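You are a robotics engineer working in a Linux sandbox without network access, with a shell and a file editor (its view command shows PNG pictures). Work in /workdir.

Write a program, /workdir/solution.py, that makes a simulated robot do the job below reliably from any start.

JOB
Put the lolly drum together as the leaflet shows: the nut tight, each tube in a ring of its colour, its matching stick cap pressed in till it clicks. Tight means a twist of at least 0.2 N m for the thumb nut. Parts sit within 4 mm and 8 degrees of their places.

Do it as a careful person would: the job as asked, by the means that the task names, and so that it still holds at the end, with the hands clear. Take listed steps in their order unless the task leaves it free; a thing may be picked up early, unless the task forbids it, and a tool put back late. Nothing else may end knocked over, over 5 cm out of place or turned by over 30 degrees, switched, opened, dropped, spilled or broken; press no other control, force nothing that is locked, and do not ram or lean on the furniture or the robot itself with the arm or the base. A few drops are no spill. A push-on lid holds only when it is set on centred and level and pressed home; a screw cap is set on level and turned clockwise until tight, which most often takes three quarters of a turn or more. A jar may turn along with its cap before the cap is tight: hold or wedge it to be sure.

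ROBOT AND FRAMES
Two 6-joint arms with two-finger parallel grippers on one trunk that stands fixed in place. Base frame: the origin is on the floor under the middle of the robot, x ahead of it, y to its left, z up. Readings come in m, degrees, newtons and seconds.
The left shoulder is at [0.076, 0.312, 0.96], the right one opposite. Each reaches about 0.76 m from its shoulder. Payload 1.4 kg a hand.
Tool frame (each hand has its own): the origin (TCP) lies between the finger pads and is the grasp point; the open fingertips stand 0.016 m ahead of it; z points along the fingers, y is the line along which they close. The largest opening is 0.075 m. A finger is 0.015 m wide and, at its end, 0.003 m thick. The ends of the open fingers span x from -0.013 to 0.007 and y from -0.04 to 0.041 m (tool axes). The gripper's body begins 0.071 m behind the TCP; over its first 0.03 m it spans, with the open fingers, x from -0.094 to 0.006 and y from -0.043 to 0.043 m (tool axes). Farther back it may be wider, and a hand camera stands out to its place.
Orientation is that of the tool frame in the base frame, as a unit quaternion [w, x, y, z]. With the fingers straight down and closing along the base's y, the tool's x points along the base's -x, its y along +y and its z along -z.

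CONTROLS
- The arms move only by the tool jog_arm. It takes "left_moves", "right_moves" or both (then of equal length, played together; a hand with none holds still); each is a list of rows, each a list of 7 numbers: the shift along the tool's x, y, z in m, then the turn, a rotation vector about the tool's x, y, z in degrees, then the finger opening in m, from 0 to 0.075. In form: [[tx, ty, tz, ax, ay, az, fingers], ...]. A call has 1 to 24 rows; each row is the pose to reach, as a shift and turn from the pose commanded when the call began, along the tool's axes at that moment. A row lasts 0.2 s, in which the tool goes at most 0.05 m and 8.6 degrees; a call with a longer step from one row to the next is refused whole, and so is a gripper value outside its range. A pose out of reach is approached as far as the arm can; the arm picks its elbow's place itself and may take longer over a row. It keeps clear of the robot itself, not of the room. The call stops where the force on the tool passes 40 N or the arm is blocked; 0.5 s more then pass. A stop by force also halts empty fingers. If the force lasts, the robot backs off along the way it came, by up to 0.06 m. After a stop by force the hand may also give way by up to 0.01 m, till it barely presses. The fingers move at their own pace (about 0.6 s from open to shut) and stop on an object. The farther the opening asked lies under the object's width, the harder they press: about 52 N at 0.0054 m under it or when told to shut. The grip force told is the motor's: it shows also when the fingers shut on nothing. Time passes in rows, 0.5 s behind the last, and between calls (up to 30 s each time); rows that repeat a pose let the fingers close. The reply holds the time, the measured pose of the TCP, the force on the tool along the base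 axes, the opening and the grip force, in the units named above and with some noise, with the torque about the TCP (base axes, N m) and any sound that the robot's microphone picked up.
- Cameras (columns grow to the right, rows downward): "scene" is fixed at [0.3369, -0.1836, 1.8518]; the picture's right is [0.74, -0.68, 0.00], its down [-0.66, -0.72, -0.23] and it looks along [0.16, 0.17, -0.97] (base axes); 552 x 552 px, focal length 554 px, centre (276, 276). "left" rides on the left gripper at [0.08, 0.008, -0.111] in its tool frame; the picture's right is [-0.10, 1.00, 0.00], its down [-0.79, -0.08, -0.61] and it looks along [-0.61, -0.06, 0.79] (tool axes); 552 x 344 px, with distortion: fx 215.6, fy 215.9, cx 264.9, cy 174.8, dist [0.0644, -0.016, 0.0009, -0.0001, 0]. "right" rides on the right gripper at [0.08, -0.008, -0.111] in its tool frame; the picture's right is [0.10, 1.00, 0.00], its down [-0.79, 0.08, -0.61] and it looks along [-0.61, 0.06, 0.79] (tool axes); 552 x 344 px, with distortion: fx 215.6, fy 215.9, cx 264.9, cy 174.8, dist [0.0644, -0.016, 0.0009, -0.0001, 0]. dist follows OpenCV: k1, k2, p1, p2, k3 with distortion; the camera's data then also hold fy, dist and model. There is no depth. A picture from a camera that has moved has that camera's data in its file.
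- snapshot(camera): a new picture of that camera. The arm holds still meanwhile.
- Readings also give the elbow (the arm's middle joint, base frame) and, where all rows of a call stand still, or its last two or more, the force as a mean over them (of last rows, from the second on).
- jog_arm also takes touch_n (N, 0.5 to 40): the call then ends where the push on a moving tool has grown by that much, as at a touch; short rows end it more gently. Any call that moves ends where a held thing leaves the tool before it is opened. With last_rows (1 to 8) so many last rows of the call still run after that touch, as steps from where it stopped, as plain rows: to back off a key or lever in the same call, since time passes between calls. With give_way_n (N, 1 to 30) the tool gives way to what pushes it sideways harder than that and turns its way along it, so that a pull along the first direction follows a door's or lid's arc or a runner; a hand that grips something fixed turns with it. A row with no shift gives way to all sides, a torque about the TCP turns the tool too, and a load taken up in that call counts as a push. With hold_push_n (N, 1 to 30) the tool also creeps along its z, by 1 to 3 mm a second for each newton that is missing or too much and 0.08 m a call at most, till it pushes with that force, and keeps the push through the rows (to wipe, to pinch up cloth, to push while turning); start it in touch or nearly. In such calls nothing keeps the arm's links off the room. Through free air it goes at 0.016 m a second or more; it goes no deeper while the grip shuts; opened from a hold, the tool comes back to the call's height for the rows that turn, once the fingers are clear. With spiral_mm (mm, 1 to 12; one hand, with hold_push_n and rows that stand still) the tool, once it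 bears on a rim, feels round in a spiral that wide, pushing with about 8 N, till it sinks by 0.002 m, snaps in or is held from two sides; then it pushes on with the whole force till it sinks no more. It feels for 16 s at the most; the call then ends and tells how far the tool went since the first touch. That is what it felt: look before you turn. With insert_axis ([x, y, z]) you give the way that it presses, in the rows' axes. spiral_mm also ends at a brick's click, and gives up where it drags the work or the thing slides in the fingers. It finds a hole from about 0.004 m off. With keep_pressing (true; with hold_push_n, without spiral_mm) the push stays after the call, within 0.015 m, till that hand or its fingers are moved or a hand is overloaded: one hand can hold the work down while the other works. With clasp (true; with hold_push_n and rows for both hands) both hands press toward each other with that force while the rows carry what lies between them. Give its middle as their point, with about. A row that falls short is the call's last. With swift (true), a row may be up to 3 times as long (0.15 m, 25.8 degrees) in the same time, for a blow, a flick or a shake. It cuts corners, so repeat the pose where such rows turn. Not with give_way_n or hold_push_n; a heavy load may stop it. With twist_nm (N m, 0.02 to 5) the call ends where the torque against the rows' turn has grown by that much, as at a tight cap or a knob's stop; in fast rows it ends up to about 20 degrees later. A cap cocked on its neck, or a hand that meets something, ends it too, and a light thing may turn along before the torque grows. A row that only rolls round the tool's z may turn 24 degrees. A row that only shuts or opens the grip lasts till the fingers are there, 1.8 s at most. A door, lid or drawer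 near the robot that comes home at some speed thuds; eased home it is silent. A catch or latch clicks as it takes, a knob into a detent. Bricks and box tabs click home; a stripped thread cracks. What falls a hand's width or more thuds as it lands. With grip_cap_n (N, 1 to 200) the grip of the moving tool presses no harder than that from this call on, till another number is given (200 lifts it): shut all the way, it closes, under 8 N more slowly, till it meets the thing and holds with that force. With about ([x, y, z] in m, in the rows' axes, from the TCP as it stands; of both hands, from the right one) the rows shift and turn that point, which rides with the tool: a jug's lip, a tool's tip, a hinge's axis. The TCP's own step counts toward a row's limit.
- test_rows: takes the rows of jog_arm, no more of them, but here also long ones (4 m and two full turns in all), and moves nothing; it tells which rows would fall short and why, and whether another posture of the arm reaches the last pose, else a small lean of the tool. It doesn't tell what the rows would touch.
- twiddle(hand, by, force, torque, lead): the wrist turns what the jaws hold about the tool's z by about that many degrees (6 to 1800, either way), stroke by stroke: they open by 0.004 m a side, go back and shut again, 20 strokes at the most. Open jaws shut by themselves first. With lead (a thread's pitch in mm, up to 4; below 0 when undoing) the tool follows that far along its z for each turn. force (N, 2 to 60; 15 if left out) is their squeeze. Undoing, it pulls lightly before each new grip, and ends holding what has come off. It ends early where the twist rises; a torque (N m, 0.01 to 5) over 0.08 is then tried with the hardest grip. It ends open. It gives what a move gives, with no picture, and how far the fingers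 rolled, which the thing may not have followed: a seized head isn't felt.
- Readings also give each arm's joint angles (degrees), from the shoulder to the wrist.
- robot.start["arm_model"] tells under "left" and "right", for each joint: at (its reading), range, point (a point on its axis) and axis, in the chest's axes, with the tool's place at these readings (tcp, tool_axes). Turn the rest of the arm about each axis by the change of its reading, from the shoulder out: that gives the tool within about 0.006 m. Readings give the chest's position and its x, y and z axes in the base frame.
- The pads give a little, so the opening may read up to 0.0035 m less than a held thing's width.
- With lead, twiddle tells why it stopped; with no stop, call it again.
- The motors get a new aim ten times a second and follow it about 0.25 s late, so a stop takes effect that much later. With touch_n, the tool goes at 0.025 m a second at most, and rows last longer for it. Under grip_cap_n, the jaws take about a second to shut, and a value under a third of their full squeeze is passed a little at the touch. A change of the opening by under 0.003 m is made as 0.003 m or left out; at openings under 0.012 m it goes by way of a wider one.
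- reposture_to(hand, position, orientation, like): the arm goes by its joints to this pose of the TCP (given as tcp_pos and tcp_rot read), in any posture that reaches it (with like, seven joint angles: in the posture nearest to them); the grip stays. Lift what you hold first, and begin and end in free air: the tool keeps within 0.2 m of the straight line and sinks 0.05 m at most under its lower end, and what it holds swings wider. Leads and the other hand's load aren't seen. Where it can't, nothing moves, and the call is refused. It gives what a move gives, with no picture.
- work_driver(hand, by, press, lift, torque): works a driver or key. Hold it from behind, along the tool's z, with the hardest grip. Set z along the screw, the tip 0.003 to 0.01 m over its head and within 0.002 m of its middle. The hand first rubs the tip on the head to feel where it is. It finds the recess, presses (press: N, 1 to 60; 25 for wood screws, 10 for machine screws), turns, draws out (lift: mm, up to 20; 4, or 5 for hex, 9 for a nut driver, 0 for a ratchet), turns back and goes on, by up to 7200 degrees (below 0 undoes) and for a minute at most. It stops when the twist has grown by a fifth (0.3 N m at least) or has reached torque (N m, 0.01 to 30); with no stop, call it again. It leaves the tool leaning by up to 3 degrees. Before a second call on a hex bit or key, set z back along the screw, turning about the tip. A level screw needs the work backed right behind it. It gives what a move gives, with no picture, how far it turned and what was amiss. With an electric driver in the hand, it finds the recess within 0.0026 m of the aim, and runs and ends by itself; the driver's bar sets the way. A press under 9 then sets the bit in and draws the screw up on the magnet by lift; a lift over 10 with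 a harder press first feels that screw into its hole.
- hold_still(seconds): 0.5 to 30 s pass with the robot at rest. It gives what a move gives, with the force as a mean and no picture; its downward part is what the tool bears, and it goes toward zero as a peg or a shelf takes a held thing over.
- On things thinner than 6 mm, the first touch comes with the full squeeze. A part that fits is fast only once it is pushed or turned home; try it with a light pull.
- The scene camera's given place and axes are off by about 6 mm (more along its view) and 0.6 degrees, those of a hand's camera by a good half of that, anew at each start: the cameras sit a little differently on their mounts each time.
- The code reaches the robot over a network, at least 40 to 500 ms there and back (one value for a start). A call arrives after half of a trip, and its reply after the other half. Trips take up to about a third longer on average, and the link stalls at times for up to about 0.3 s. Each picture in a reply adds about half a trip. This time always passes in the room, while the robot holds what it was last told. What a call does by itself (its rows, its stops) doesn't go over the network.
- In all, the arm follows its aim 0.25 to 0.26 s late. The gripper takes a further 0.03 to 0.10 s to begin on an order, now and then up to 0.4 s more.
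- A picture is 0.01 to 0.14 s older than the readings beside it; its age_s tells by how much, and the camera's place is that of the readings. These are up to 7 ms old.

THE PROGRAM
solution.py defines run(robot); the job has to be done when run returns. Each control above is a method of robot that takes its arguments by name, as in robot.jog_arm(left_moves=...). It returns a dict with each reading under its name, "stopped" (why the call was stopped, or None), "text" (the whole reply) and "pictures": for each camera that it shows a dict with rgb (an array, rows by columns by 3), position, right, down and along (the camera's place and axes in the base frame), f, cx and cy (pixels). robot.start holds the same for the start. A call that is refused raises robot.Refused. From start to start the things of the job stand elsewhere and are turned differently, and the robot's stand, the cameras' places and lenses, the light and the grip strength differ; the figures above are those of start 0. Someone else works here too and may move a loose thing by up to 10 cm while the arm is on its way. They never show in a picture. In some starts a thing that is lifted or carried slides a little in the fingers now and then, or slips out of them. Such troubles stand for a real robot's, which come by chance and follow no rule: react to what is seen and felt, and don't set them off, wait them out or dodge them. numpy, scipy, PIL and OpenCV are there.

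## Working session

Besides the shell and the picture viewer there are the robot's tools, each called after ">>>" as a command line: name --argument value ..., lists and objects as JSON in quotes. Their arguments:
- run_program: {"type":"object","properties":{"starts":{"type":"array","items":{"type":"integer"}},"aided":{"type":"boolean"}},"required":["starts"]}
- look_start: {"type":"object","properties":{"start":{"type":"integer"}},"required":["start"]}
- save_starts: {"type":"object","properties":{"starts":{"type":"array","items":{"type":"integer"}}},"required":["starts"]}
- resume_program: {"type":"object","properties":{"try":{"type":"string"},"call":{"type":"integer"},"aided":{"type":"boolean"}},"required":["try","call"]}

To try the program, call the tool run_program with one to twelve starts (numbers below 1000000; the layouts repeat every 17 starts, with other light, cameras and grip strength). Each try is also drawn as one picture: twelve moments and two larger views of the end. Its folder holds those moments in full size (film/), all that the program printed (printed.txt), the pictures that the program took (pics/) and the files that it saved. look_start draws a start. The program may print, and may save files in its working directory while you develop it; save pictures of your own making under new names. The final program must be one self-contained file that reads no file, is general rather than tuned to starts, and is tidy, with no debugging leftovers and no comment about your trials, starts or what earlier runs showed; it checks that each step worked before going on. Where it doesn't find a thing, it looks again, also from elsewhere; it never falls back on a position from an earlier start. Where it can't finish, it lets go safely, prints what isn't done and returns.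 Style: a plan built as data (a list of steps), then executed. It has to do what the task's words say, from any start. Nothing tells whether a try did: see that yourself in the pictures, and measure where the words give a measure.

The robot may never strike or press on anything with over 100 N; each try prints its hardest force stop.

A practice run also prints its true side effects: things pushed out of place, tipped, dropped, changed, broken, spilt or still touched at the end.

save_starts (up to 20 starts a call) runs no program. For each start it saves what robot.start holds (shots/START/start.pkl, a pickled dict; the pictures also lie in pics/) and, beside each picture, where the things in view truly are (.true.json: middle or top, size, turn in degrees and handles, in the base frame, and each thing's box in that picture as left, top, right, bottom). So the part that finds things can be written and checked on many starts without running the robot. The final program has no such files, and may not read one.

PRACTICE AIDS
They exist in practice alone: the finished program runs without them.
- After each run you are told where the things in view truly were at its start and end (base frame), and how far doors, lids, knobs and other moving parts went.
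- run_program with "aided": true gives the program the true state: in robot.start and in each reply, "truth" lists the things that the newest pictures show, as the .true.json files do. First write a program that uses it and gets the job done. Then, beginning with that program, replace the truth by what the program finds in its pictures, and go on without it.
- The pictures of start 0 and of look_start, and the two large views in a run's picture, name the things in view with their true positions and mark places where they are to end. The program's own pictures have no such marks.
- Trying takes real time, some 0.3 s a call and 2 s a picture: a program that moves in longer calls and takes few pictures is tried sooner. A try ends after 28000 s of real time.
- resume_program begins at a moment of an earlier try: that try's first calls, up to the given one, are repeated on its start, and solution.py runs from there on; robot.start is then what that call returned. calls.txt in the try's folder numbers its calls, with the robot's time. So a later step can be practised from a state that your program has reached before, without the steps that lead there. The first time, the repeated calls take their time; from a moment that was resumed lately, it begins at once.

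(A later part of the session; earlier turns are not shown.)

```bash
cd /workdir && cat dev/d_job.py
```

```text
# ---------------------------------------------------------------- the job

CLEAR = 0.96
HALF_TURN = np.arange(-180, 0, 3.0)
WIDE = dict(slide=60, reaches=(10, 8, 6, 4, 2.5, 2))
UPRIGHT = (0.3, 0.3, 0.01)
TUBE_SEAT = PLATE_TOP - COLLAR
MOUTH = TUBE_SEAT + TUBE_LENGTH
CAP_SEAT = MOUTH - 0.0515
STUD_TIP = (STUD_TOP - RIM) * UP
TIGHT = 0.42

# On its way down the plate meets the stud's tip, then the mouth of its own bore meets it, then the key.
# For each: the plate's height over its seat there, the height to aim for past it, and how well it has to be centred.
STAGES = ((0.0417, 0.031, 0.0015), (0.0257, 0.015, 0.0007), (0.012, -0.01, 0.004))

# Where a part is set down anew after it has caught, in units of the step.
DITHER = [np.zeros(3), np.zeros(3)] + [level(135 * k) * (1 + k // 4 * 0.6) for k in range(16)]

# The two kinds of part that stand in racks.
KINDS = {
    'tubes': dict(make=tube, slots=TUBE_SLOTS, sunk=0.034, length=TUBE_LENGTH, seat=TUBE_SEAT,
                  tips=(0.004, 0, COLLAR + 0.0025), width=0.032, opening=0.052,
                  mark=TUBE_MARK, mark_height=0.1, half=(0.0975, 0.065), block=0.0423, hole=0.0137),
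    'caps': dict(make=cap, slots=CAP_SLOTS, sunk=0.045, length=CAP_LENGTH, seat=CAP_SEAT,
                 tips=(0, 0, FLANGE + 0.003), width=0.011, opening=0.036,
                 mark=CAP_MARK, mark_height=0.067, half=(0.08, 0.052), block=0.056, hole=0.0036)}


class Job:
    """What is known of the things on the table, and the steps of the work."""

    def __init__(self, robot):
        self.robot = robot
        self.left, self.right = Arm(robot, 'left'), Arm(robot, 'right')
        self.things = {}
        self.stock = {}
        self.filled = {'tubes': [], 'caps': []}
        self.taken = None
        self.clicked = 0
        self.docked = None
        self.done = set()
        self.aside = 0.0

    # What stands where.

    def rack(self, name, but=None):
        """The parts that stand in a rack and its empty holes, as one body."""
        kind, rack, pieces = KINDS[name], self.things[name], []
        for k, slot in enumerate(kind['slots']):
            if k not in self.stock[name]:
                pieces.append((*slot[:2], kind['hole'], kind['block'] - SKIN, kind['block'], 'bore'))
            elif k != but:
                pieces += kind['make'](self.stock[name][k], slot, kind['sunk'])
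        return Body(pieces, rack.p, rack.R)

    def seated(self, name, ring):
        """A tube or cap as it sits in its ring."""
        (spot, colour), kind = RINGS[ring], KINDS[name]
        return Body(kind['make'](colour, sunk=COLLAR - SKIN), self.things['plate'].at(spot + kind['seat'] * UP))

    def assembly(self, but=None):
        """The plate with all that is mounted on it, as one body."""
        pieces = PLATE + [(0, 0, 0.015, HUB_TOP, HUB_TOP + NUT_HEIGHT + 0.005, 'blind')] * ('nut' in self.done)
        for name, kind in KINDS.items():
            for ring in self.filled[name]:
                if (name, ring) != but:
                    pieces = pieces + kind['make'](RINGS[ring][1], RINGS[ring][0] + kind['seat'] * UP, COLLAR - SKIN)
        return Body(pieces, self.things['plate'].p, self.things['plate'].R)

    def posts(self):
        """Upright cylinders (x, y, radius, top) round the things on the table."""
        drum = self.things['plate' if 'plate' in self.done else 'drum'].p
        found = [(*drum[:2], DRUM_RADIUS, TABLE + RIM + PLATE_TOP), (*drum[:2], 0.019, TABLE + 0.137)]
        for name, kind in KINDS.items():
            for k, slot in enumerate(kind['slots']):
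                spot = self.things[name].at(slot)
                found.append((*spot[:2], 0.04, TABLE + kind['block']))
                if k in self.stock[name]:
                    found.append((*spot[:2], 0.017, TABLE + slot[2] + kind['length']))
            for ring in self.filled[name]:
                spot = self.things['plate'].at(RINGS[ring][0])
                found.append((*spot[:2], 0.017, TABLE + RIM + kind['seat'] + kind['length']))
        return np.array(found)

    def choose(self, arm, spot, opening, tilts, also=lambda heading, tilt: True, lean=np.eye(3)):
        """The heading and tilt with which a hand best works at a spot: steep, roomy and within reach."""
        ahead, posts, options = bearing(spot - arm.base), self.posts(), []
        posts = posts[np.hypot(*(posts[:, :2] - spot[:2]).T) > 0.01]
        for tilt in tilts:
            for turn in np.arange(-90, 91, 7.5):
                R = lean @ attitude(ahead + turn, tilt)
                if arm.reaches(spot, R, stretch=0.5):
                    strained = not (arm.reaches(spot + 0.04 * UP, R) and also(ahead + turn, tilt))
                    lack = max(0.015 - clearance(spot, R, opening, posts), 0.0)
                    options.append((tilt + 0.1 * abs(turn - self.aside) + 1500 * lack + 60 * strained, ahead + turn, tilt))
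        if not options:
            raise Trouble(f'the {arm.side} arm cannot reach')
        note('choose', arm.side, mm(spot), np.round(min(options)), 'ahead', round(ahead))  #DEV
        return min(options)[1:]

    # Looking.

    def other(self, arm):
        return self.left if arm is self.right else self.right

    @staticmethod
    def park(arm):
        """Take a hand out of the way; one that holds a part stays over the table."""
        spot = np.array([0.24, 0.52 * arm.sign, 0.99] if arm.load is None else [0.45, 0.44 * arm.sign, 0.99])
        if flat(arm.p - spot) > 0.03:
            arm.travel(spot, attitude(30 * arm.sign, 0 if arm.load is None else arm.slant()), 0.99)

    def outlooks(self):
        """Pictures of the whole table: from the scene camera, then from the free hands."""
        self.park(self.left)
        self.park(self.right)
        for _ in range(2):
            if NOSCENE: continue  #DEV
            yield View(self.robot.snapshot(camera='scene')['pictures']['scene'])
        for arm in (self.left, self.right):
            if arm.load is None:
                arm.grip = WIDEST
                arm.travel(np.array([0.4, 0.14 * arm.sign, 1.03]), attitude(0, 8), 1.03)
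                view = arm.view()
                self.park(arm)
                yield view

    def survey(self):
        """Find all things on the table, looking again and from elsewhere for those that do not show."""
        outlooks, views, taken = self.outlooks(), [], []

        def pictures():
            yield from views
            for view in outlooks:
                views.append(view)
                yield view

        def find(name, pieces, pattern, height, least, radius, yaws=(0.0,), zone=WHOLE_TABLE, plausible=lambda view, body: True):
            for view in pictures():
                barred = [(spot, r + radius) for spot, r, _ in taken]
                for spot, r, top in taken:
                    # Nothing shows behind a thing that is found already.
                    farther = (view.p[2] - TABLE - height) / (view.p[2] - TABLE - top)
                    barred.append((view.p + farther * (spot - view.p), farther * r))
                p, yaw, score = search(view, pattern, height, barred, yaws, zone)
                note('survey', name, mm(p), round(yaw), round(score, 2))  #DEV
                if score > least and plausible(view, Body(pieces, p, rot_z(yaw))):
                    taken.append((p.copy(), radius, height))
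                    self.things[name] = Body(pieces, p, rot_z(yaw))
                    return view
            raise Trouble(f'the {name} cannot be found')

        if 'plate' in self.done:
            find('plate', PLATE, marks(RINGS, RING_MARK), RIM + PLATE_TOP, 0.25, 0.09, self.things['plate'].yaw + 90 + HALF_TURN)
            self.things['plate'].p += RIM * UP
        else:
            find('drum', DRUM, DRUM_MARKS, RIM, 0.6, 0.09)
            if self.left.load is None:
                find('plate', PLATE, marks(RINGS, RING_MARK), PLATE_TOP, 0.4, 0.09, HALF_TURN)
        for name, kind in KINDS.items():
            slots, mark, height = kind['slots'], kind['mark'], kind['mark_height']

            def colours(view, rack):
                return [colour_at(view, rack.at((*slot[:2], height)), mark[0][0]) for slot in slots]

            if name not in self.stock:
                view = find(name, [], marks([(slot, 'painted') for slot in slots], mark) + RACK_MARKS, height, 0.2, 0.055, HALF_TURN,
                            plausible=lambda view, rack: sorted(colours(view, rack)) == sorted(2 * COLOURS))
                self.stock[name] = dict(enumerate(colours(view, self.things[name])))
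            elif len(self.stock[name]) > (0 if abs(self.aside) > 30 else 2):
                # One or two parts are easily mistaken from afar, and do not show how their rack is turned.
                rack, spots = self.things[name], [(slots[k], colour) for k, colour in self.stock[name].items()]
                with suppress(Trouble):
                    find(name, [], marks(spots, mark), height, 0.2, 0.055, rack.yaw + np.arange(-45, 46, 3.0) * (len(spots) > 2),
                         rack.p[:2, None] + (-0.13, 0.13))
        if 'nut' not in self.done and self.left.load is None:
            find('nut', NUT, NUT_MARKS, NUT_HEIGHT, 0.6, 0.012)

    def watch(self, arm, spot):
        """Set a free hand's camera where it sees a spot from its own side of the table."""
        heading = bearing(spot - arm.base) - arm.sign * (30 + self.aside / 2)
        poses = [(np.array([*(spot - back * level(heading))[:2], TABLE + 0.225]), attitude(heading, tilt))
                 for tilt in (35, 27, 19) for back in (0.15, 0.18, 0.21)]
        p, R = next((pose for pose in poses if arm.reaches(*pose)), poses[0])
        arm.grip = WIDEST
        if flat(arm.p - p) > 0.03:
            arm.travel(p, R, CLEAR)
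        return arm.view()

    def plate_in(self, view, slide, others=()):
        """The plate on the drum, as a picture shows it."""
        guesses = [self.assembly().turned(rot_z(turn)) for turn in (0, -16, 16, -32, -48, -64)]
        plate = locate(view, guesses, others, 0.55, slide=slide, reaches=(8, 6, 4, 2.5, 2))
        return Body(PLATE, plate.p, plate.R)

    def sight_plate(self, arm, slide=20):
        """Find the plate on the drum; gives the picture."""
        view = arm.view()
        self.things['plate'] = self.plate_in(view, slide, [] if arm.load is None else [arm.placed(arm.load)])
        arm.level_by(view, self.things['plate'])
        return view

    def sight_rack(self, arm, view, name, least=0.45):
        """Find a rack; a few caps alone do not show how theirs is turned."""
        if name == 'tubes' or len(self.stock[name]) > 3:
            rack = locate(view, [self.rack(name).turned(rot_z(turn)) for turn in (0, -10, 10)], least=least, **WIDE)
            arm.level_by(view, rack)
        else:
            rack = locate(view, [self.rack(name)], least=least, turn=(0.3, 0.3, 2), **WIDE)
        self.things[name] = rack
        return rack

    def overlook(self, arm, ring):
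        """Bring a free hand over a ring and find the plate; gives the picture."""
        self.park(self.other(arm))
        spot = self.things['plate'].at(RINGS[ring][0] + 0.095 * UP)
        heading, tilt = self.choose(arm, spot, WIDEST, range(20, 56, 4))
        arm.travel(spot - 0.01 * level(heading), attitude(heading, tilt), CLEAR)
        return self.sight_plate(arm, 60)

    def sight_seated(self, view, name, ring, least=0.4):
        """Find a tube or cap in its ring."""
        return locate(view, [self.seated(name, ring)], [self.assembly((name, ring))], least, 8, shift=(0.001, 0.002, 0.005), turn=UPRIGHT)

    def sight_both(self, arm, slide=12):
        """Find the plate and the held part in one picture; gives the picture and the part."""
        view = self.sight_plate(arm, slide)
        held = arm.placed(arm.load)
        options = dict(slide=10, shift=(0.0004, 0.002, 0.006), turn=(1.5, 1.5, 0.01), pivot=(arm.p - held.p) @ held.R[:, 2])
        try:
            found = locate(view, [held], [self.assembly()], 0.35, **options)
        except Trouble:
            if held.pieces is not NUT:
                raise
            # Gripped at a slant, the nut hides between the fingers; it is then taken to sit as it was gripped.
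            return view, held
        note('in hand', mm(arm.local(found.p) - arm.load.p), round(found.tilt, 1))  #DEV
        return view, found

    def sight_from_side(self, arm, held):
        """Have the other hand see how a part lies that has slid: its lean toward its own hand's camera hardly shows there."""
        mine, view = self.things['plate'], self.watch(self.other(arm), held.p)
        theirs = self.plate_in(view, 60, [held])
        view.p, view.R = mine.at((view.p - theirs.p) @ theirs.R), mine.R @ theirs.R.T @ view.R
        pivot = (arm.p - held.p) @ held.R[:, 2]
        found = [fit(view, held.turned(rot(np.radians(turn) * arm.R[:, 1]), pivot), [self.assembly()], slide=16,
                     shift=(0.001, 0.008, 0.005), turn=(8, 0.5, 0.01), pivot=pivot) for turn in (0, -8, 8, -16, 16)]
        best = max(found, key=lambda body: body.support)
        note('from side', mm(best.p - held.p), round(best.tilt, 1), round(best.support, 2), self.robot.near(best))  #DEV
        self.park(self.other(arm))
        return best if best.support > 0.4 else held

    # Handling.

    @staticmethod
    def grasp(arm, body, grip, R, width, others=(), **options):
        """From just above a thing, come down on it by sight and shut the fingers with the TCP at grip."""
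        arm.move(body.at(0.022 * UP) + grip, R, pace=0.02)
        view = arm.view()
        body = locate(view, [body], others, 0.45, slide=12, **options)
        if 'turn' not in options:
            arm.level_by(view, body)
        arm.reach(body.p + grip, R, pace=0.008, across=0.0015, height=0.0015)
        arm.fingers(0.0)
        note('shut', mm(arm.p - body.p - grip), arm.opening, arm.force)  #DEV
        if abs(arm.opening - width) > 0.004:
            raise Trouble('the fingers did not close on the part')
        arm.hold(body.moved(-arm.R[:, 1] * arm.local(body.p + grip)[1]))
        arm.source = arm.p.copy(), arm.R

    @staticmethod
    def lift(arm, height):
        if not arm.move(arm.p + height * UP, pace=0.012):
            raise Trouble('the part does not come up')

    @staticmethod
    def let_go(arm, opening, rise=0.05):
        arm.load = None
        arm.carry(0.0)
        arm.relax()
        arm.fingers(opening)
        arm.move(arm.p + rise * UP, pace=0.02)

    def hover(self, arm, held, spot, lead, across, via=()):
        """Take the held part upright to where its axis, at the height of lead, will sink onto a spot of the plate."""
        point, goal = arm.local(held.at(lead * UP)), self.things['plate'].at(spot)
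        R = between(held.R[:, 2], UP) @ arm.R
        arm.reach(goal - 0.005 * arm.sinking(point), R, point, [(goal + rise * UP - R @ point, R) for rise in via],
                  0.02 if via else 0.01, across=across, height=0.002)
< truncated lines 291-490 >
...)
        self.nut_gap(20)

    def sweep(self, spot):
        """The tilt and the headings, clockwise, of a long stroke round a spot."""
        arm, options = self.left, []
        ahead = bearing(spot - arm.base)
        for tilt in range(8, 50, 2):
            ends = []
            for way in (1, -1):
                turn = 0
                while turn < 80 and all(arm.reaches(spot + rise * UP, attitude(ahead + way * (turn + 5), tilt)) for rise in (0, 0.015)):
                    turn += 5
                ends.append(ahead + way * turn)
            options.append((ends[0] - ends[1] - 1.5 * tilt, tilt, *ends))
        note('sweep', np.round(max(options)))  #DEV
        _, tilt, first, last = max(options)
        if first - last < 50:
            raise Trouble('the nut is too far off to be turned')
        return tilt, first, last

    def nut_gap(self, slide):
        """How far the nut stands above the hub."""
        view = self.sight_plate(self.left, slide)
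        hub = self.things['plate'].at(HUB_TOP * UP)
        nut = locate(view, [Body(NUT, hub + 0.003 * UP)], least=0.3, shift=(0.0005, 0.0005, 0.004), turn=UPRIGHT)
        note('nut gap', mm(nut.p - hub), round(self.things['plate'].yaw, 1), self.robot.true('nut'), self.robot.true('lolly drum'))  #DEV
        return nut.p[2] - hub[2]

    def tighten_nut(self):
        """Turn the nut stroke by stroke till it sits on the hub and resists the wrist."""
        arm = self.left
        tilt, first, last = self.sweep(self.things['plate'].at((HUB_TOP + 0.022) * UP))
        arm.grip = 0.05
        self.park(self.right)
        arm.travel(self.things['plate'].at((HUB_TOP + 0.055) * UP), attitude(first, tilt), CLEAR if self.aside else 0.9)
        gap, headings = self.nut_gap(60), np.linspace(first, last, 11)
        knurl = attitude(0, tilt).T @ np.array([0.003, 0, -0.008])
        for _ in range(40):
            spot = self.things['plate'].at((HUB_TOP + max(gap, 0.0) + tip_depth(tilt) - 0.004) * UP)
            poses = [(spot - attitude(h, tilt) @ knurl, attitude(h, tilt)) for h in headings]
            arm.reach(spot, poses[0][1], knurl, pace=0.015, across=0.002, height=0.0015)
            arm.fingers(0.0)
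            if abs(arm.opening - 0.029) > 0.004:
                raise Trouble('the fingers did not close on the nut')
            o = arm.opening  #DEV
            span = 10 if gap > 0.001 else 2
            for k in range(1, 11, span):
                arm.move(*poses[k + span - 1], via=poses[k:k + span - 1], pace=0.04, free=False)
                note('stroke', _, o, mm(arm.at(knurl) - spot), np.degrees(rotvec(arm.R @ poses[k + span - 1][1].T)), arm.force, arm.torque * 100)  #DEV
                twist = arm.torque[2]
                if twist > TIGHT or arm.opening < 0.02:
                    break
            arm.relax()
            arm.fingers(0.05)
            back = [pose for pose, h in zip(poses, headings) if wrap(h - bearing(-arm.R[:, 0])) > 5][::-1] or poses[:1]
            arm.move(*back[-1], via=back[:-1], pace=0.04)
            gap = self.nut_gap(15)
            if twist > TIGHT and gap < 0.002:
                break
        else:
            raise Trouble('the nut does not get tight')
        arm.move(arm.p + 0.04 * UP)

    # Tubes and caps.

    @staticmethod
    def grip_on(name, heading, tilt):
        """Where the TCP lies from the foot of a tube or cap that it holds."""
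        return rot_z(heading) @ KINDS[name]['tips'] - attitude(heading, tilt) @ TIP

    def fetch(self, arm, name, ring):
        """Take a part of the ring's colour from its rack, held so that it can go to its seat."""
        kind, rack, colour = KINDS[name], self.rack(name), RINGS[ring][1]
        slot = min((k for k, paint in self.stock[name].items() if paint == colour), key=lambda k: flat(rack.at(kind['slots'][k]) - arm.base))
        top, goal = (p + self.grip_on(name, 0, 30)[2] * UP for p in (rack.at(kind['slots'][slot]), self.seated(name, ring).p))
        ahead = bearing(top - arm.base)
        _, tilt = self.choose(arm, goal, kind['opening'], range(14, 56, 2), also=lambda h, t: (
            arm.reaches(goal + 0.085 * UP, attitude(h, t)) and arm.reaches(top + 0.07 * UP, attitude(ahead, t))))
        heading, _ = self.choose(arm, top, kind['opening'], [tilt])
        R, arm.grip = attitude(heading, tilt), kind['opening']
        self.park(self.other(arm))
        arm.travel(top + 0.06 * UP - 0.01 * level(heading), R, CLEAR)
        rack = self.sight_rack(arm, arm.view(), name)
        part = Body(kind['make'](colour, sunk=kind['sunk']), rack.at(kind['slots'][slot]))
        self.grasp(arm, part, self.grip_on(name, heading, tilt), R, kind['width'], [self.rack(name, slot)],
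                   shift=(0.001, 0.004, 0.003), turn=UPRIGHT)
        arm.load.pieces, self.taken = kind['make'](colour), (name, slot, ring)
        del self.stock[name][slot]
        self.lift(arm, kind['sunk'] + 0.015)
        trick(self, arm, name)  #DEV

    def bring(self, arm, name, height):
        """Carry a part to a height over the farthest ring that lacks one; gives the ring."""
        kind = KINDS[name]
        if arm.load is None:
            rings = [k for k in range(6) if k not in self.filled[name]]
            self.fetch(arm, name, max(rings, key=lambda k: flat(self.seated(name, k).p - arm.base)))
        ring = self.taken[2]
        self.approach(arm, RINGS[ring][0] + height * UP, kind['opening'], kind['seat'] + self.grip_on(name, 0, 30)[2])
        return ring

    def check_seat(self, view, name, ring):
        off = self.sight_seated(view, name, ring).p - self.seated(name, ring).p
        note(name[:-1] + ' sits', mm(off), self.robot.near(self.seated(name, ring)))  #DEV
        if np.linalg.norm(off) > 0.0035:
            raise Trouble('the part does not sit in its place')

    def set_tube(self, count):
        arm = self.right
        if len(self.filled['tubes']) < count:
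            ring = self.bring(arm, 'tubes', PLATE_TOP)
            foot = arm.local(self.insert(arm, RINGS[ring][0] + PLATE_TOP * UP, 0.012, 0.0025)[1].p)
            seat = self.seated('tubes', ring).p
            arm.move(seat + 0.001 * UP - arm.R @ foot, pace=0.015, free=False)
            note('down', mm(arm.at(foot) - seat), arm.force)  #DEV
            self.filled['tubes'].append(ring)
            self.let_go(arm, KINDS['tubes']['opening'])
            view = self.sight_plate(arm)
        else:
            view = self.overlook(arm, self.filled['tubes'][-1])
        self.check_seat(view, 'tubes', self.filled['tubes'][-1])

    def regrip_cap(self, ring):
        """Take hold of a cap that stands loose in its tube, and raise its plug out of the mouth."""
        arm, kind = self.left, KINDS['caps']
        arm.grip = kind['opening']
        part = self.sight_seated(self.overlook(arm, ring), 'caps', ring)
        heading, tilt = self.choose(arm, part.p + self.grip_on('caps', 0, 30)[2] * UP, kind['opening'], range(14, 56, 2))
        self.grasp(arm, part, self.grip_on('caps', heading, tilt), attitude(heading, tilt), kind['width'],
                   [self.assembly(('caps', ring))], shift=(0.001, 0.004, 0.003), turn=UPRIGHT)
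        arm.load.pieces = kind['make'](RINGS[ring][1])
        self.filled['caps'].remove(ring)
        self.lift(arm, 0.012)

    def set_cap(self, count):
        """Feed a cap's stick and plug into its tube, and press it till it clicks."""
        arm = self.left
        if self.clicked == count:
            return self.check_seat(self.overlook(arm, self.filled['caps'][-1]), 'caps', self.filled['caps'][-1])
        arm.heard = ''
        if len(self.filled['caps']) < count:
            ring = self.bring(arm, 'caps', MOUTH)
            view, held = self.insert(arm, RINGS[ring][0] + MOUTH * UP, 0.008, 0.003)
        else:
            ring = self.filled['caps'][-1]
            self.regrip_cap(ring)
            view, held = self.sight_both(arm)
        mouth = fit(view, self.seated('tubes', ring), [held, self.assembly(('tubes', ring))], shift=(0.001, 0.001, 0.0003), turn=UPRIGHT)
        mouth = mouth.at(TUBE_LENGTH * UP) - self.things['plate'].p
        mouth = np.array([*(mouth @ self.things['plate'].R)[:2], MOUTH])
        note('mouth', mm(mouth - RINGS[ring][0]))  #DEV
        self.hover(arm, held, mouth, PLUG, 0.001)
        plug = arm.local(self.line_up(arm, mouth, PLUG, 0.0012)[1].at(PLUG * UP))
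        arm.lower(arm.at(plug)[2] - self.things['plate'].at(mouth)[2] + 0.006, plug)
        self.filled['caps'].append(ring)
        arm.load = None
        for force in range(10, 35, 4):
            arm.bear(-force * UP, point=TIP)
            note('pressed', force, 0, mm(arm.at(TIP) - self.seated('caps', ring).at(FLANGE * UP)), arm.force)  #DEV
            if 'snap' in arm.heard:
                self.clicked = count
                break
        self.let_go(arm, KINDS['caps']['opening'], 0.04)
        if self.clicked < count:
            raise Trouble('the cap has not clicked')
        self.check_seat(self.sight_plate(arm), 'caps', ring)

    # Mishaps.

    def free_hands(self):
        """Open the hands that are shut without carrying anything."""
        reply = self.robot.hold_still(seconds=0.5)
        for arm in (self.left, self.right):
            arm.read(reply)
            if arm.load is not None and arm.opening < 0.005 or arm.load is None and arm.grip < 0.02:
                self.let_go(arm, min(arm.opening + 0.02, WIDEST), 0.04)

    def sight_fallen(self, arm, name, slot, colour):
        """Look for a part that has fallen back into its hole, or leans in the mouth of it; None if it is not there."""
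        kind = KINDS[name]
        over, arm.grip = self.things[name].at(kind['slots'][slot] + 0.16 * UP), kind['opening']
        self.park(self.other(arm))
        arm.travel(over, attitude(*self.choose(arm, over, kind['opening'], range(8, 56, 4))), CLEAR)
        view = arm.view()
        rack = self.sight_rack(arm, view, name, 0.35)
        home = Body(kind['make'](colour, sunk=kind['sunk']), rack.at(kind['slots'][slot]))
        caught = Body(kind['make'](colour, sunk=0.014), home.at((kind['sunk'] - 0.009) * UP))
        guesses = [home] + [caught.turned(rot(np.radians(lean) * level(way))) for lean in (14, 27) for way in range(0, 360, 30)]
        found = [fit(view, guess, [rack], reaches=WIDE['reaches'], shift=(0.002, 0.002, 0.003), turn=(8, 8, 0.01)) for guess in guesses]
        part = max(found, key=lambda body: body.support * body.seen)
        note('fallen', mm(part.at(kind['length'] / 2 * UP)), round(part.tilt), round(part.support, 2), part.seen, sorted((round(b.support * b.seen), round(b.tilt)) for b in found)[-6:])  #DEV
        return part if part.support > 0.5 else None

    def stand_up(self, arm, name, part):
        """Take a leaning part by its head, right it and let it down into its hole."""
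        kind = KINDS[name]
        lean, head = between(UP, part.R[:, 2]), self.grip_on(name, 0, 30)[2] * UP
        heading, tilt = self.choose(arm, part.at(head), kind['opening'], range(10, 60, 4),
                                    lambda h, t: arm.reaches(part.p + head, attitude(h, t)), lean)
        R, grip = attitude(heading, tilt), self.grip_on(name, heading, tilt)
        arm.travel(part.p + lean @ (grip + 0.05 * UP), lean @ R, CLEAR)
        self.grasp(arm, part, lean @ grip, lean @ R, kind['width'], [self.rack(name)], shift=(0.004, 0.004, 0.003), turn=(3, 3, 0.01))
        foot, arm.load = arm.at(arm.load.p), None
        arm.move(foot + grip - 0.012 * UP, R, via=[(foot + grip, R)], pace=0.008, free=False)
        note('righted', arm.force, mm(arm.p - foot - grip))  #DEV
        self.let_go(arm, kind['opening'])

    def recover(self):
        """Look over the table anew and find out what has become of a part that slipped."""
        self.free_hands()
        self.survey()
        if self.docked is not None and flat(self.things['plate'].p - self.docked) > 0.04:
            self.pull_drum()
        if self.taken is None:
            return
        name, slot, ring = self.taken
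        arm, colour = self.right if name == 'tubes' else self.left, RINGS[ring][1]
        if arm.load is None and ring not in self.filled[name]:
            self.stock[name].pop(slot, None)
            part = self.sight_fallen(arm, name, slot, colour)
            if part is None:
                self.sight_seated(self.overlook(arm, ring), name, ring, 0.6)
                self.filled[name].append(ring)
            else:
                if part.tilt > 8:
                    self.stand_up(arm, name, part)
                self.stock[name][slot] = colour

    def finish(self):
        """Put back what is still held, and take the hands clear."""
        with suppress(Trouble, self.robot.Refused):
            self.free_hands()
        for arm in (self.left, self.right):
            with suppress(Trouble, self.robot.Refused):
                if arm.load is not None:
                    p, R = arm.source
                    arm.travel(p + 0.06 * UP, R, CLEAR)
                    arm.settle(p + 0.06 * UP)
                    arm.move(p, R, pace=0.008, free=False)
                    self.let_go(arm, min(arm.opening + 0.02, WIDEST))
            with suppress(Trouble, self.robot.Refused):
                self.park(arm)


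# ---------------------------------------------------------------- the plan

PLAN = [('find the things on the table', Job.survey),
        ('put the plate on the post', Job.fit_plate),
        ('pick up the nut', Job.take_nut),
        ('draw the drum within reach of both hands', Job.pull_drum),
        ('set the nut on the stud', Job.start_nut),
        ('tighten the nut', Job.tighten_nut),
        *[(f'put tube {count} in a ring of its colour', Job.set_tube, count) for count in range(1, 7)],
        *[(f'press stick cap {count} into a tube of its colour', Job.set_cap, count) for count in range(1, 7)]]

# A step is tried once for each of these angles (degrees), by which the hands come from another side.
ATTEMPTS = (0.0, 20.0, -20.0, 35.0, -35.0)


def run(robot):
    robot = Spy(robot)  #DEV
    job = Job(robot)
    job, first = dev_start(job)  #DEV
    for number, (title, step, *details) in enumerate(PLAN):
        if number < first: continue  #DEV
        for job.aside in ATTEMPTS:
            note('=====', number, step.__name__, job.aside)  #DEV
            try:
                if job.aside:
                    job.recover()
                step(job, *details)
                break
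            except (Trouble, robot.Refused, ValueError) as trouble:
                note('TROUBLE', trouble, '@', _where()); robot.snapshot(camera='scene')  #DEV
                print(f'Trying to {title}: {trouble}.')
        else:
            job.finish()
            print('Not done: ' + '; '.join(title for title, *_ in PLAN[number:]) + '.')
            return
        save_state(job, str(number))  #DEV
    job.finish()
    print('The lolly drum is put together.')
```

```bash
cd /workdir && sed -n 285,495p dev/d_job.py
```

```text
    def hover(self, arm, held, spot, lead, across, via=()):
        """Take the held part upright to where its axis, at the height of lead, will sink onto a spot of the plate."""
        point, goal = arm.local(held.at(lead * UP)), self.things['plate'].at(spot)
        R = between(held.R[:, 2], UP) @ arm.R
        arm.reach(goal - 0.005 * arm.sinking(point), R, point, [(goal + rise * UP - R @ point, R) for rise in via],
                  0.02 if via else 0.01, across=across, height=0.002)

    def approach(self, arm, spot, opening, height):
        """Bring the foot of the held part by sight to just over a spot of the plate; the hand is to end at a height over the plate."""
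        self.park(self.other(arm))
        R = attitude(*self.choose(arm, self.things['plate'].at((*spot[:2], height)), opening, [arm.slant()]))
        arm.travel(self.things['plate'].at(spot + 0.04 * UP) + 0.035 * R[:, 0] * (1, 1, 0) - R @ arm.load.p, R, CLEAR)
        held = self.sight_both(arm, 60)[1]
        if held.pieces is not NUT and (self.aside or np.linalg.norm(arm.local(held.p) - arm.load.p) > 0.005):
            held = self.sight_from_side(arm, held)
            arm.hold(held)
        self.hover(arm, held, spot, 0.0, 0.002, [0.035])

    def line_up(self, arm, spot, lead, leeway):
        """Look and correct till the held part hovers true; gives the picture and the part as last seen."""
        for nudges in range(5):
            view, held = self.sight_both(arm)
            point = arm.local(held.at(lead * UP))
            off = arm.at(point) - self.things['plate'].at(spot)
            note('off', mm(off), mm(off + off[2] * arm.sinking(point))[:2], self.robot.near(held))  #DEV
            if np.linalg.norm(arm.local(held.p) - arm.load.p) > 0.008:
                raise Trouble('the part has slid in the fingers')
            if nudges == 4 or flat(off + off[2] * arm.sinking(point)) < leeway and 0.001 < off[2] < 0.012:
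                return view, held
            self.hover(arm, held, spot, lead, 0.7 * leeway)

    def insert(self, arm, spot, depth, leeway):
        """Lower the held part till its foot is by depth past a spot of the plate; gives the picture and the part as last seen."""
        for shift in DITHER[:8]:
            _, held = self.line_up(arm, spot + (0.0004 + leeway) * shift, 0.0, leeway)
            arm.lower(held.p[2] - self.things['plate'].at(spot)[2] + depth + 0.004, arm.local(held.p))
            view, held = self.sight_both(arm)
            off, ray = held.p - self.things['plate'].at(spot), held.p - view.p
            note('landed', mm(off), self.robot.near(held))  #DEV
            if off[2] < -depth / 2 and flat(off) < 0.003 + 2 * leeway:
                return view, held
            # The part rests on a rim, so its height is known, and with that its distance from the camera.
            arm.load = arm.load.moved(np.clip(-off[2] / ray[2] * ray * (1, 1, 0), -0.001, 0.001) @ arm.R)
            arm.move(arm.p + (0.005 - off[2]) * UP, pace=0.005, free=False)
        raise Trouble('the part does not go in')

    # The plate.

    def watch_drum(self):
        """Find the drum and its yaw with the right camera, which then stays beside it."""
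        view = self.watch(self.right, self.things['drum'].p)
        drum = locate(view, [self.things['drum']], least=0.35, turn=(5, 5, 0.01), **WIDE)
        drum = fit(view, drum, turn=(5, 5, 0.01))
        self.right.level_by(view, drum)
        drum.R = rot_z(label_yaw(view, drum))
        self.things['drum'] = drum
        return drum

    def take_plate(self):
        arm, plate, drum = self.left, self.things['plate'], self.watch_drum()
        grip, turn = (HUB_TOP - 0.004) * UP, wrap(drum.yaw - plate.yaw, 180)
        heading, tilt = self.choose(arm, plate.p + grip, 0.06, range(24, 56, 2),
                                    also=lambda h, t: arm.reaches(drum.p + grip + (STUD_TOP + 0.02) * UP, attitude(h + turn, t)))
        R, arm.grip = attitude(heading, tilt), WIDEST
        arm.travel(plate.p + grip + 0.065 * UP - 0.02 * level(heading), R, CLEAR)
        view = arm.view()
        plate = locate(view, [plate.turned(rot_z(turn)) for turn in (0, -12, 12)], least=0.6, **WIDE)
        arm.level_by(view, plate)
        arm.grip = 0.06
        self.grasp(arm, plate, grip, R, 0.038)
        arm.carry(3.0)
        self.lift(arm, 0.03)

    def fit_plate(self):
        """Lower the plate over the stud and onto the key, led by the other hand's camera."""
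        arm = self.left
        if 'plate' in self.done:
            return
        if arm.load is None:
            self.take_plate()
        drum, held = self.watch_drum(), arm.load
        R = rot_z(wrap(drum.yaw - arm.placed(held).yaw, 180)) @ between(arm.placed(held).R[:, 2], UP) @ arm.R
        arm.travel(drum.at((0, 0, STUD_TOP + 0.025)) - R @ held.p, R, TABLE + STUD_TOP + 0.055)
        seen, slide, catches, nudges = arm.placed(held), 40, 0, 0
        for _ in range(40):
            view = self.right.view()
            seen = locate(view, [seen.turned(rot_z(turn)) for turn in (0, -10, 10, -20, 20)], least=0.5, slide=slide, reaches=(8, 6, 4, 2.5, 2))
            off = seen.p - drum.at((0, 0, RIM))
            if off[2] < 0.004 and flat(off) < 0.005:
                note('plate off', mm(off), 'seated')  #DEV
                break
            if off[2] > 0.04:
                locate(view, [drum], [seen], 0.3, shift=(0.001, 0.001, 0.001), turn=UPRIGHT)
            meets, below, leeway = next((stage for stage in STAGES if off[2] > stage[0] - 0.0035), STAGES[-1])
            keyed, sinking = below < 0, arm.sinking(held.p)
            miss = off - (0 if keyed else 0.001) * DITHER[catches] - meets * UP
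            twist = rot_z(seen.yaw + wrap(drum.yaw - seen.yaw, 180) + 3 * keyed * DITHER[catches][0]) @ seen.R.T
            note('plate off', mm(off), mm(miss + miss[2] * sinking)[:2], np.degrees(rotvec(twist)), catches)  #DEV
            before, slide = arm.placed(held), 12
            aligned = flat(miss + miss[2] * sinking) < leeway and np.linalg.norm(rotvec(twist)) < np.radians(2.5)
            if nudges < 3 and not (aligned and 0.0015 < miss[2] < 0.009):
                arm.reach(before.p - miss - 0.004 * sinking, twist @ arm.R, held.p, pace=0.01,
                          across=0.7 * leeway, height=0.002, tries=2 if keyed else 6)
                nudges += 1
            else:
                passed = off[2] - arm.lower(off[2] - below + 0.002, held.p) < meets - 0.0035 and not keyed
                catches, nudges = 0 if passed else min(catches + 1, len(DITHER) - 1), 0
            after = arm.placed(held)
            seen = Body(PLATE, seen.p + after.p - before.p, after.R @ before.R.T @ seen.R)
        else:
            raise Trouble('the plate does not go down over the post')
        self.things['plate'] = Body(PLATE, arm.placed(held).p, rot_z(seen.yaw))
        self.let_go(arm, 0.06)
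        off = locate(self.right.view(), [seen], slide=6).p - drum.at((0, 0, RIM))
        note('plate sits', mm(off))  #DEV
        if np.linalg.norm(off) > 0.005:
            raise Trouble('the plate has not stayed on the drum')
        self.done.add('plate')
        self.park(self.right)

    # The nut.

    def berth(self):
        """Where the drum is best worked on: near both arms, and reached without touching a rack."""
        start = self.things['plate'].p
        ends = np.array([(x, y, start[2]) for x in np.arange(0.47, 0.6, 0.005) for y in np.arange(-0.06, 0.16, 0.005)])
        paths = start + np.linspace(0.3, 1, 9)[:, None, None] * (ends - start)
        cost = np.max([np.hypot(*(ends - arm.base)[:, :2].T) for arm in (self.left, self.right)], 0)
        for name, kind in KINDS.items():
            outside = np.maximum(np.abs((paths - self.things[name].p) @ self.things[name].R)[..., :2] - kind['half'], 0)
            cost += 6 * np.maximum(DRUM_RADIUS + 0.02 - np.linalg.norm(outside, axis=2).min(0), 0)
        return ends[cost.argmin()]

    def take_nut(self):
        arm, nut = self.left, self.things['nut']
        if arm.load is not None or 'nut' in self.done:
            return
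        stud = self.berth() + STUD_TIP + 0.02 * level(0)
        heading, tilt = self.choose(arm, nut.p + 0.018 * UP, 0.05, range(10, 56, 2),
                                    also=lambda h, t: arm.reaches(stud + 0.05 * UP, attitude(bearing(stud - arm.base), t)))
        R, grip, arm.grip = attitude(heading, tilt), (tip_depth(tilt) + 0.004) * UP - 0.003 * level(heading), 0.05
        arm.travel(nut.p + grip + 0.065 * UP - 0.02 * level(heading), R, CLEAR)
        nut = locate(arm.view(), [nut], least=0.45, turn=UPRIGHT, **WIDE)
        self.grasp(arm, nut, grip, R, 0.029, turn=UPRIGHT)
        self.lift(arm, 0.02)

    def pull_drum(self):
        """Drag the drum by the hub to its berth, with a free hand."""
        self.take_nut()
        arm, plate = self.right if self.right.load is None else self.left, self.things['plate']
        self.park(self.other(arm))
        heading, tilt = self.choose(arm, plate.at(0.03 * UP), 0.06, range(16, 56, 2))
        R, arm.grip = attitude(heading, tilt), 0.06
        arm.travel(plate.at(0.09 * UP) - 0.02 * level(heading), R, CLEAR)
        self.sight_plate(arm, 60)
        plate, berth = self.things['plate'], self.berth()
        if flat(berth - plate.p) > (0.02 if self.docked is None else 0.05):
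            arm.reach(plate.at((PLATE_TOP + tip_depth(tilt) + 0.006) * UP), R, via=[(plate.at(0.07 * UP), R)], pace=0.01, across=0.002)
            self.drag(arm, R, berth - plate.p)
            self.sight_plate(arm, 40)
            if flat(self.things['plate'].p - berth) > 0.04:
                raise Trouble('the drum did not come along')
        self.docked = self.things['plate'].p.copy()

    def drag(self, arm, R, shift):
        """Shut the fingers on the hub, pull ever harder till the drum has gone a shift, and let go."""
        arm.fingers(0.0)
        note('hub', arm.opening)  #DEV
        if abs(arm.opening - 0.038) > 0.004:
            raise Trouble('the fingers did not close on the hub')
        start, goal = arm.p.copy(), arm.p + shift * (1 + 0.01 / flat(shift))
        for force in (10.0, 13.0, 16.0, 20.0):
            way = (goal - arm.p) * (1, 1, 0)
            if way @ shift < 0.012 * flat(shift):
                break
            arm.move(goal, R, pace=0.012, free=False, pull=force * way / flat(way))
            note('pulled', mm(arm.p - goal), arm.force, np.degrees(rotvec(arm.R @ R.T)))  #DEV
        self.things['plate'] = self.things['plate'].moved((arm.p - start) * (1, 1, 0))
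        self.let_go(arm, 0.06, 0.06)

    def gauge_nut(self):
        """Touch the nut down off-centre on the stud's tip; gives the spot of the plate at which the tip then seems to be."""
        arm = self.left
        beside = STUD_TIP + 0.007 * arm.R[:, 1] * (1, 1, 0) @ self.things['plate'].R
        _, held = self.line_up(arm, beside, 0.0, 0.0015)
        arm.lower(held.p[2] - self.things['plate'].at(STUD_TIP)[2] + 0.011, arm.local(held.p))
        view, held = self.sight_both(arm)
        ray, high = (held.p - view.p) / np.linalg.norm(held.p - view.p), held.p[2] - self.things['plate'].at(STUD_TIP)[2]
        note('gauged', round(arm.slant()), round(ray[2], 2), mm(held.p - self.things['plate'].at(STUD_TIP)), self.robot.near(held))  #DEV
        if abs(high) > 0.008:
            raise Trouble('the nut has not met the stud')
        # The nut's height tells how far it is from the camera, the better the more steeply that looks down.
        shift = -high * ray[2] / (ray[2] ** 2 + 0.12) * ray
        arm.hold(held.moved(shift))
        arm.move(arm.p + 0.007 * UP, pace=0.005, free=False)
        return STUD_TIP + (high + shift[2]) * UP

    def start_nut(self):
        arm = self.left
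        if 'nut' in self.done:
            return
        self.take_nut()
        self.approach(arm, STUD_TIP, 0.05, STUD_TIP[2] + 0.02)
        self.insert(arm, self.gauge_nut(), 0.007, 0.0007)
        self.done.add('nut')
        self.let_go(arm, 0.05, 0.02)
        self.nut_gap(20)

    def sweep(self, spot):
        """The tilt and the headings, clockwise, of a long stroke round a spot."""
        arm, options = self.left, []
```

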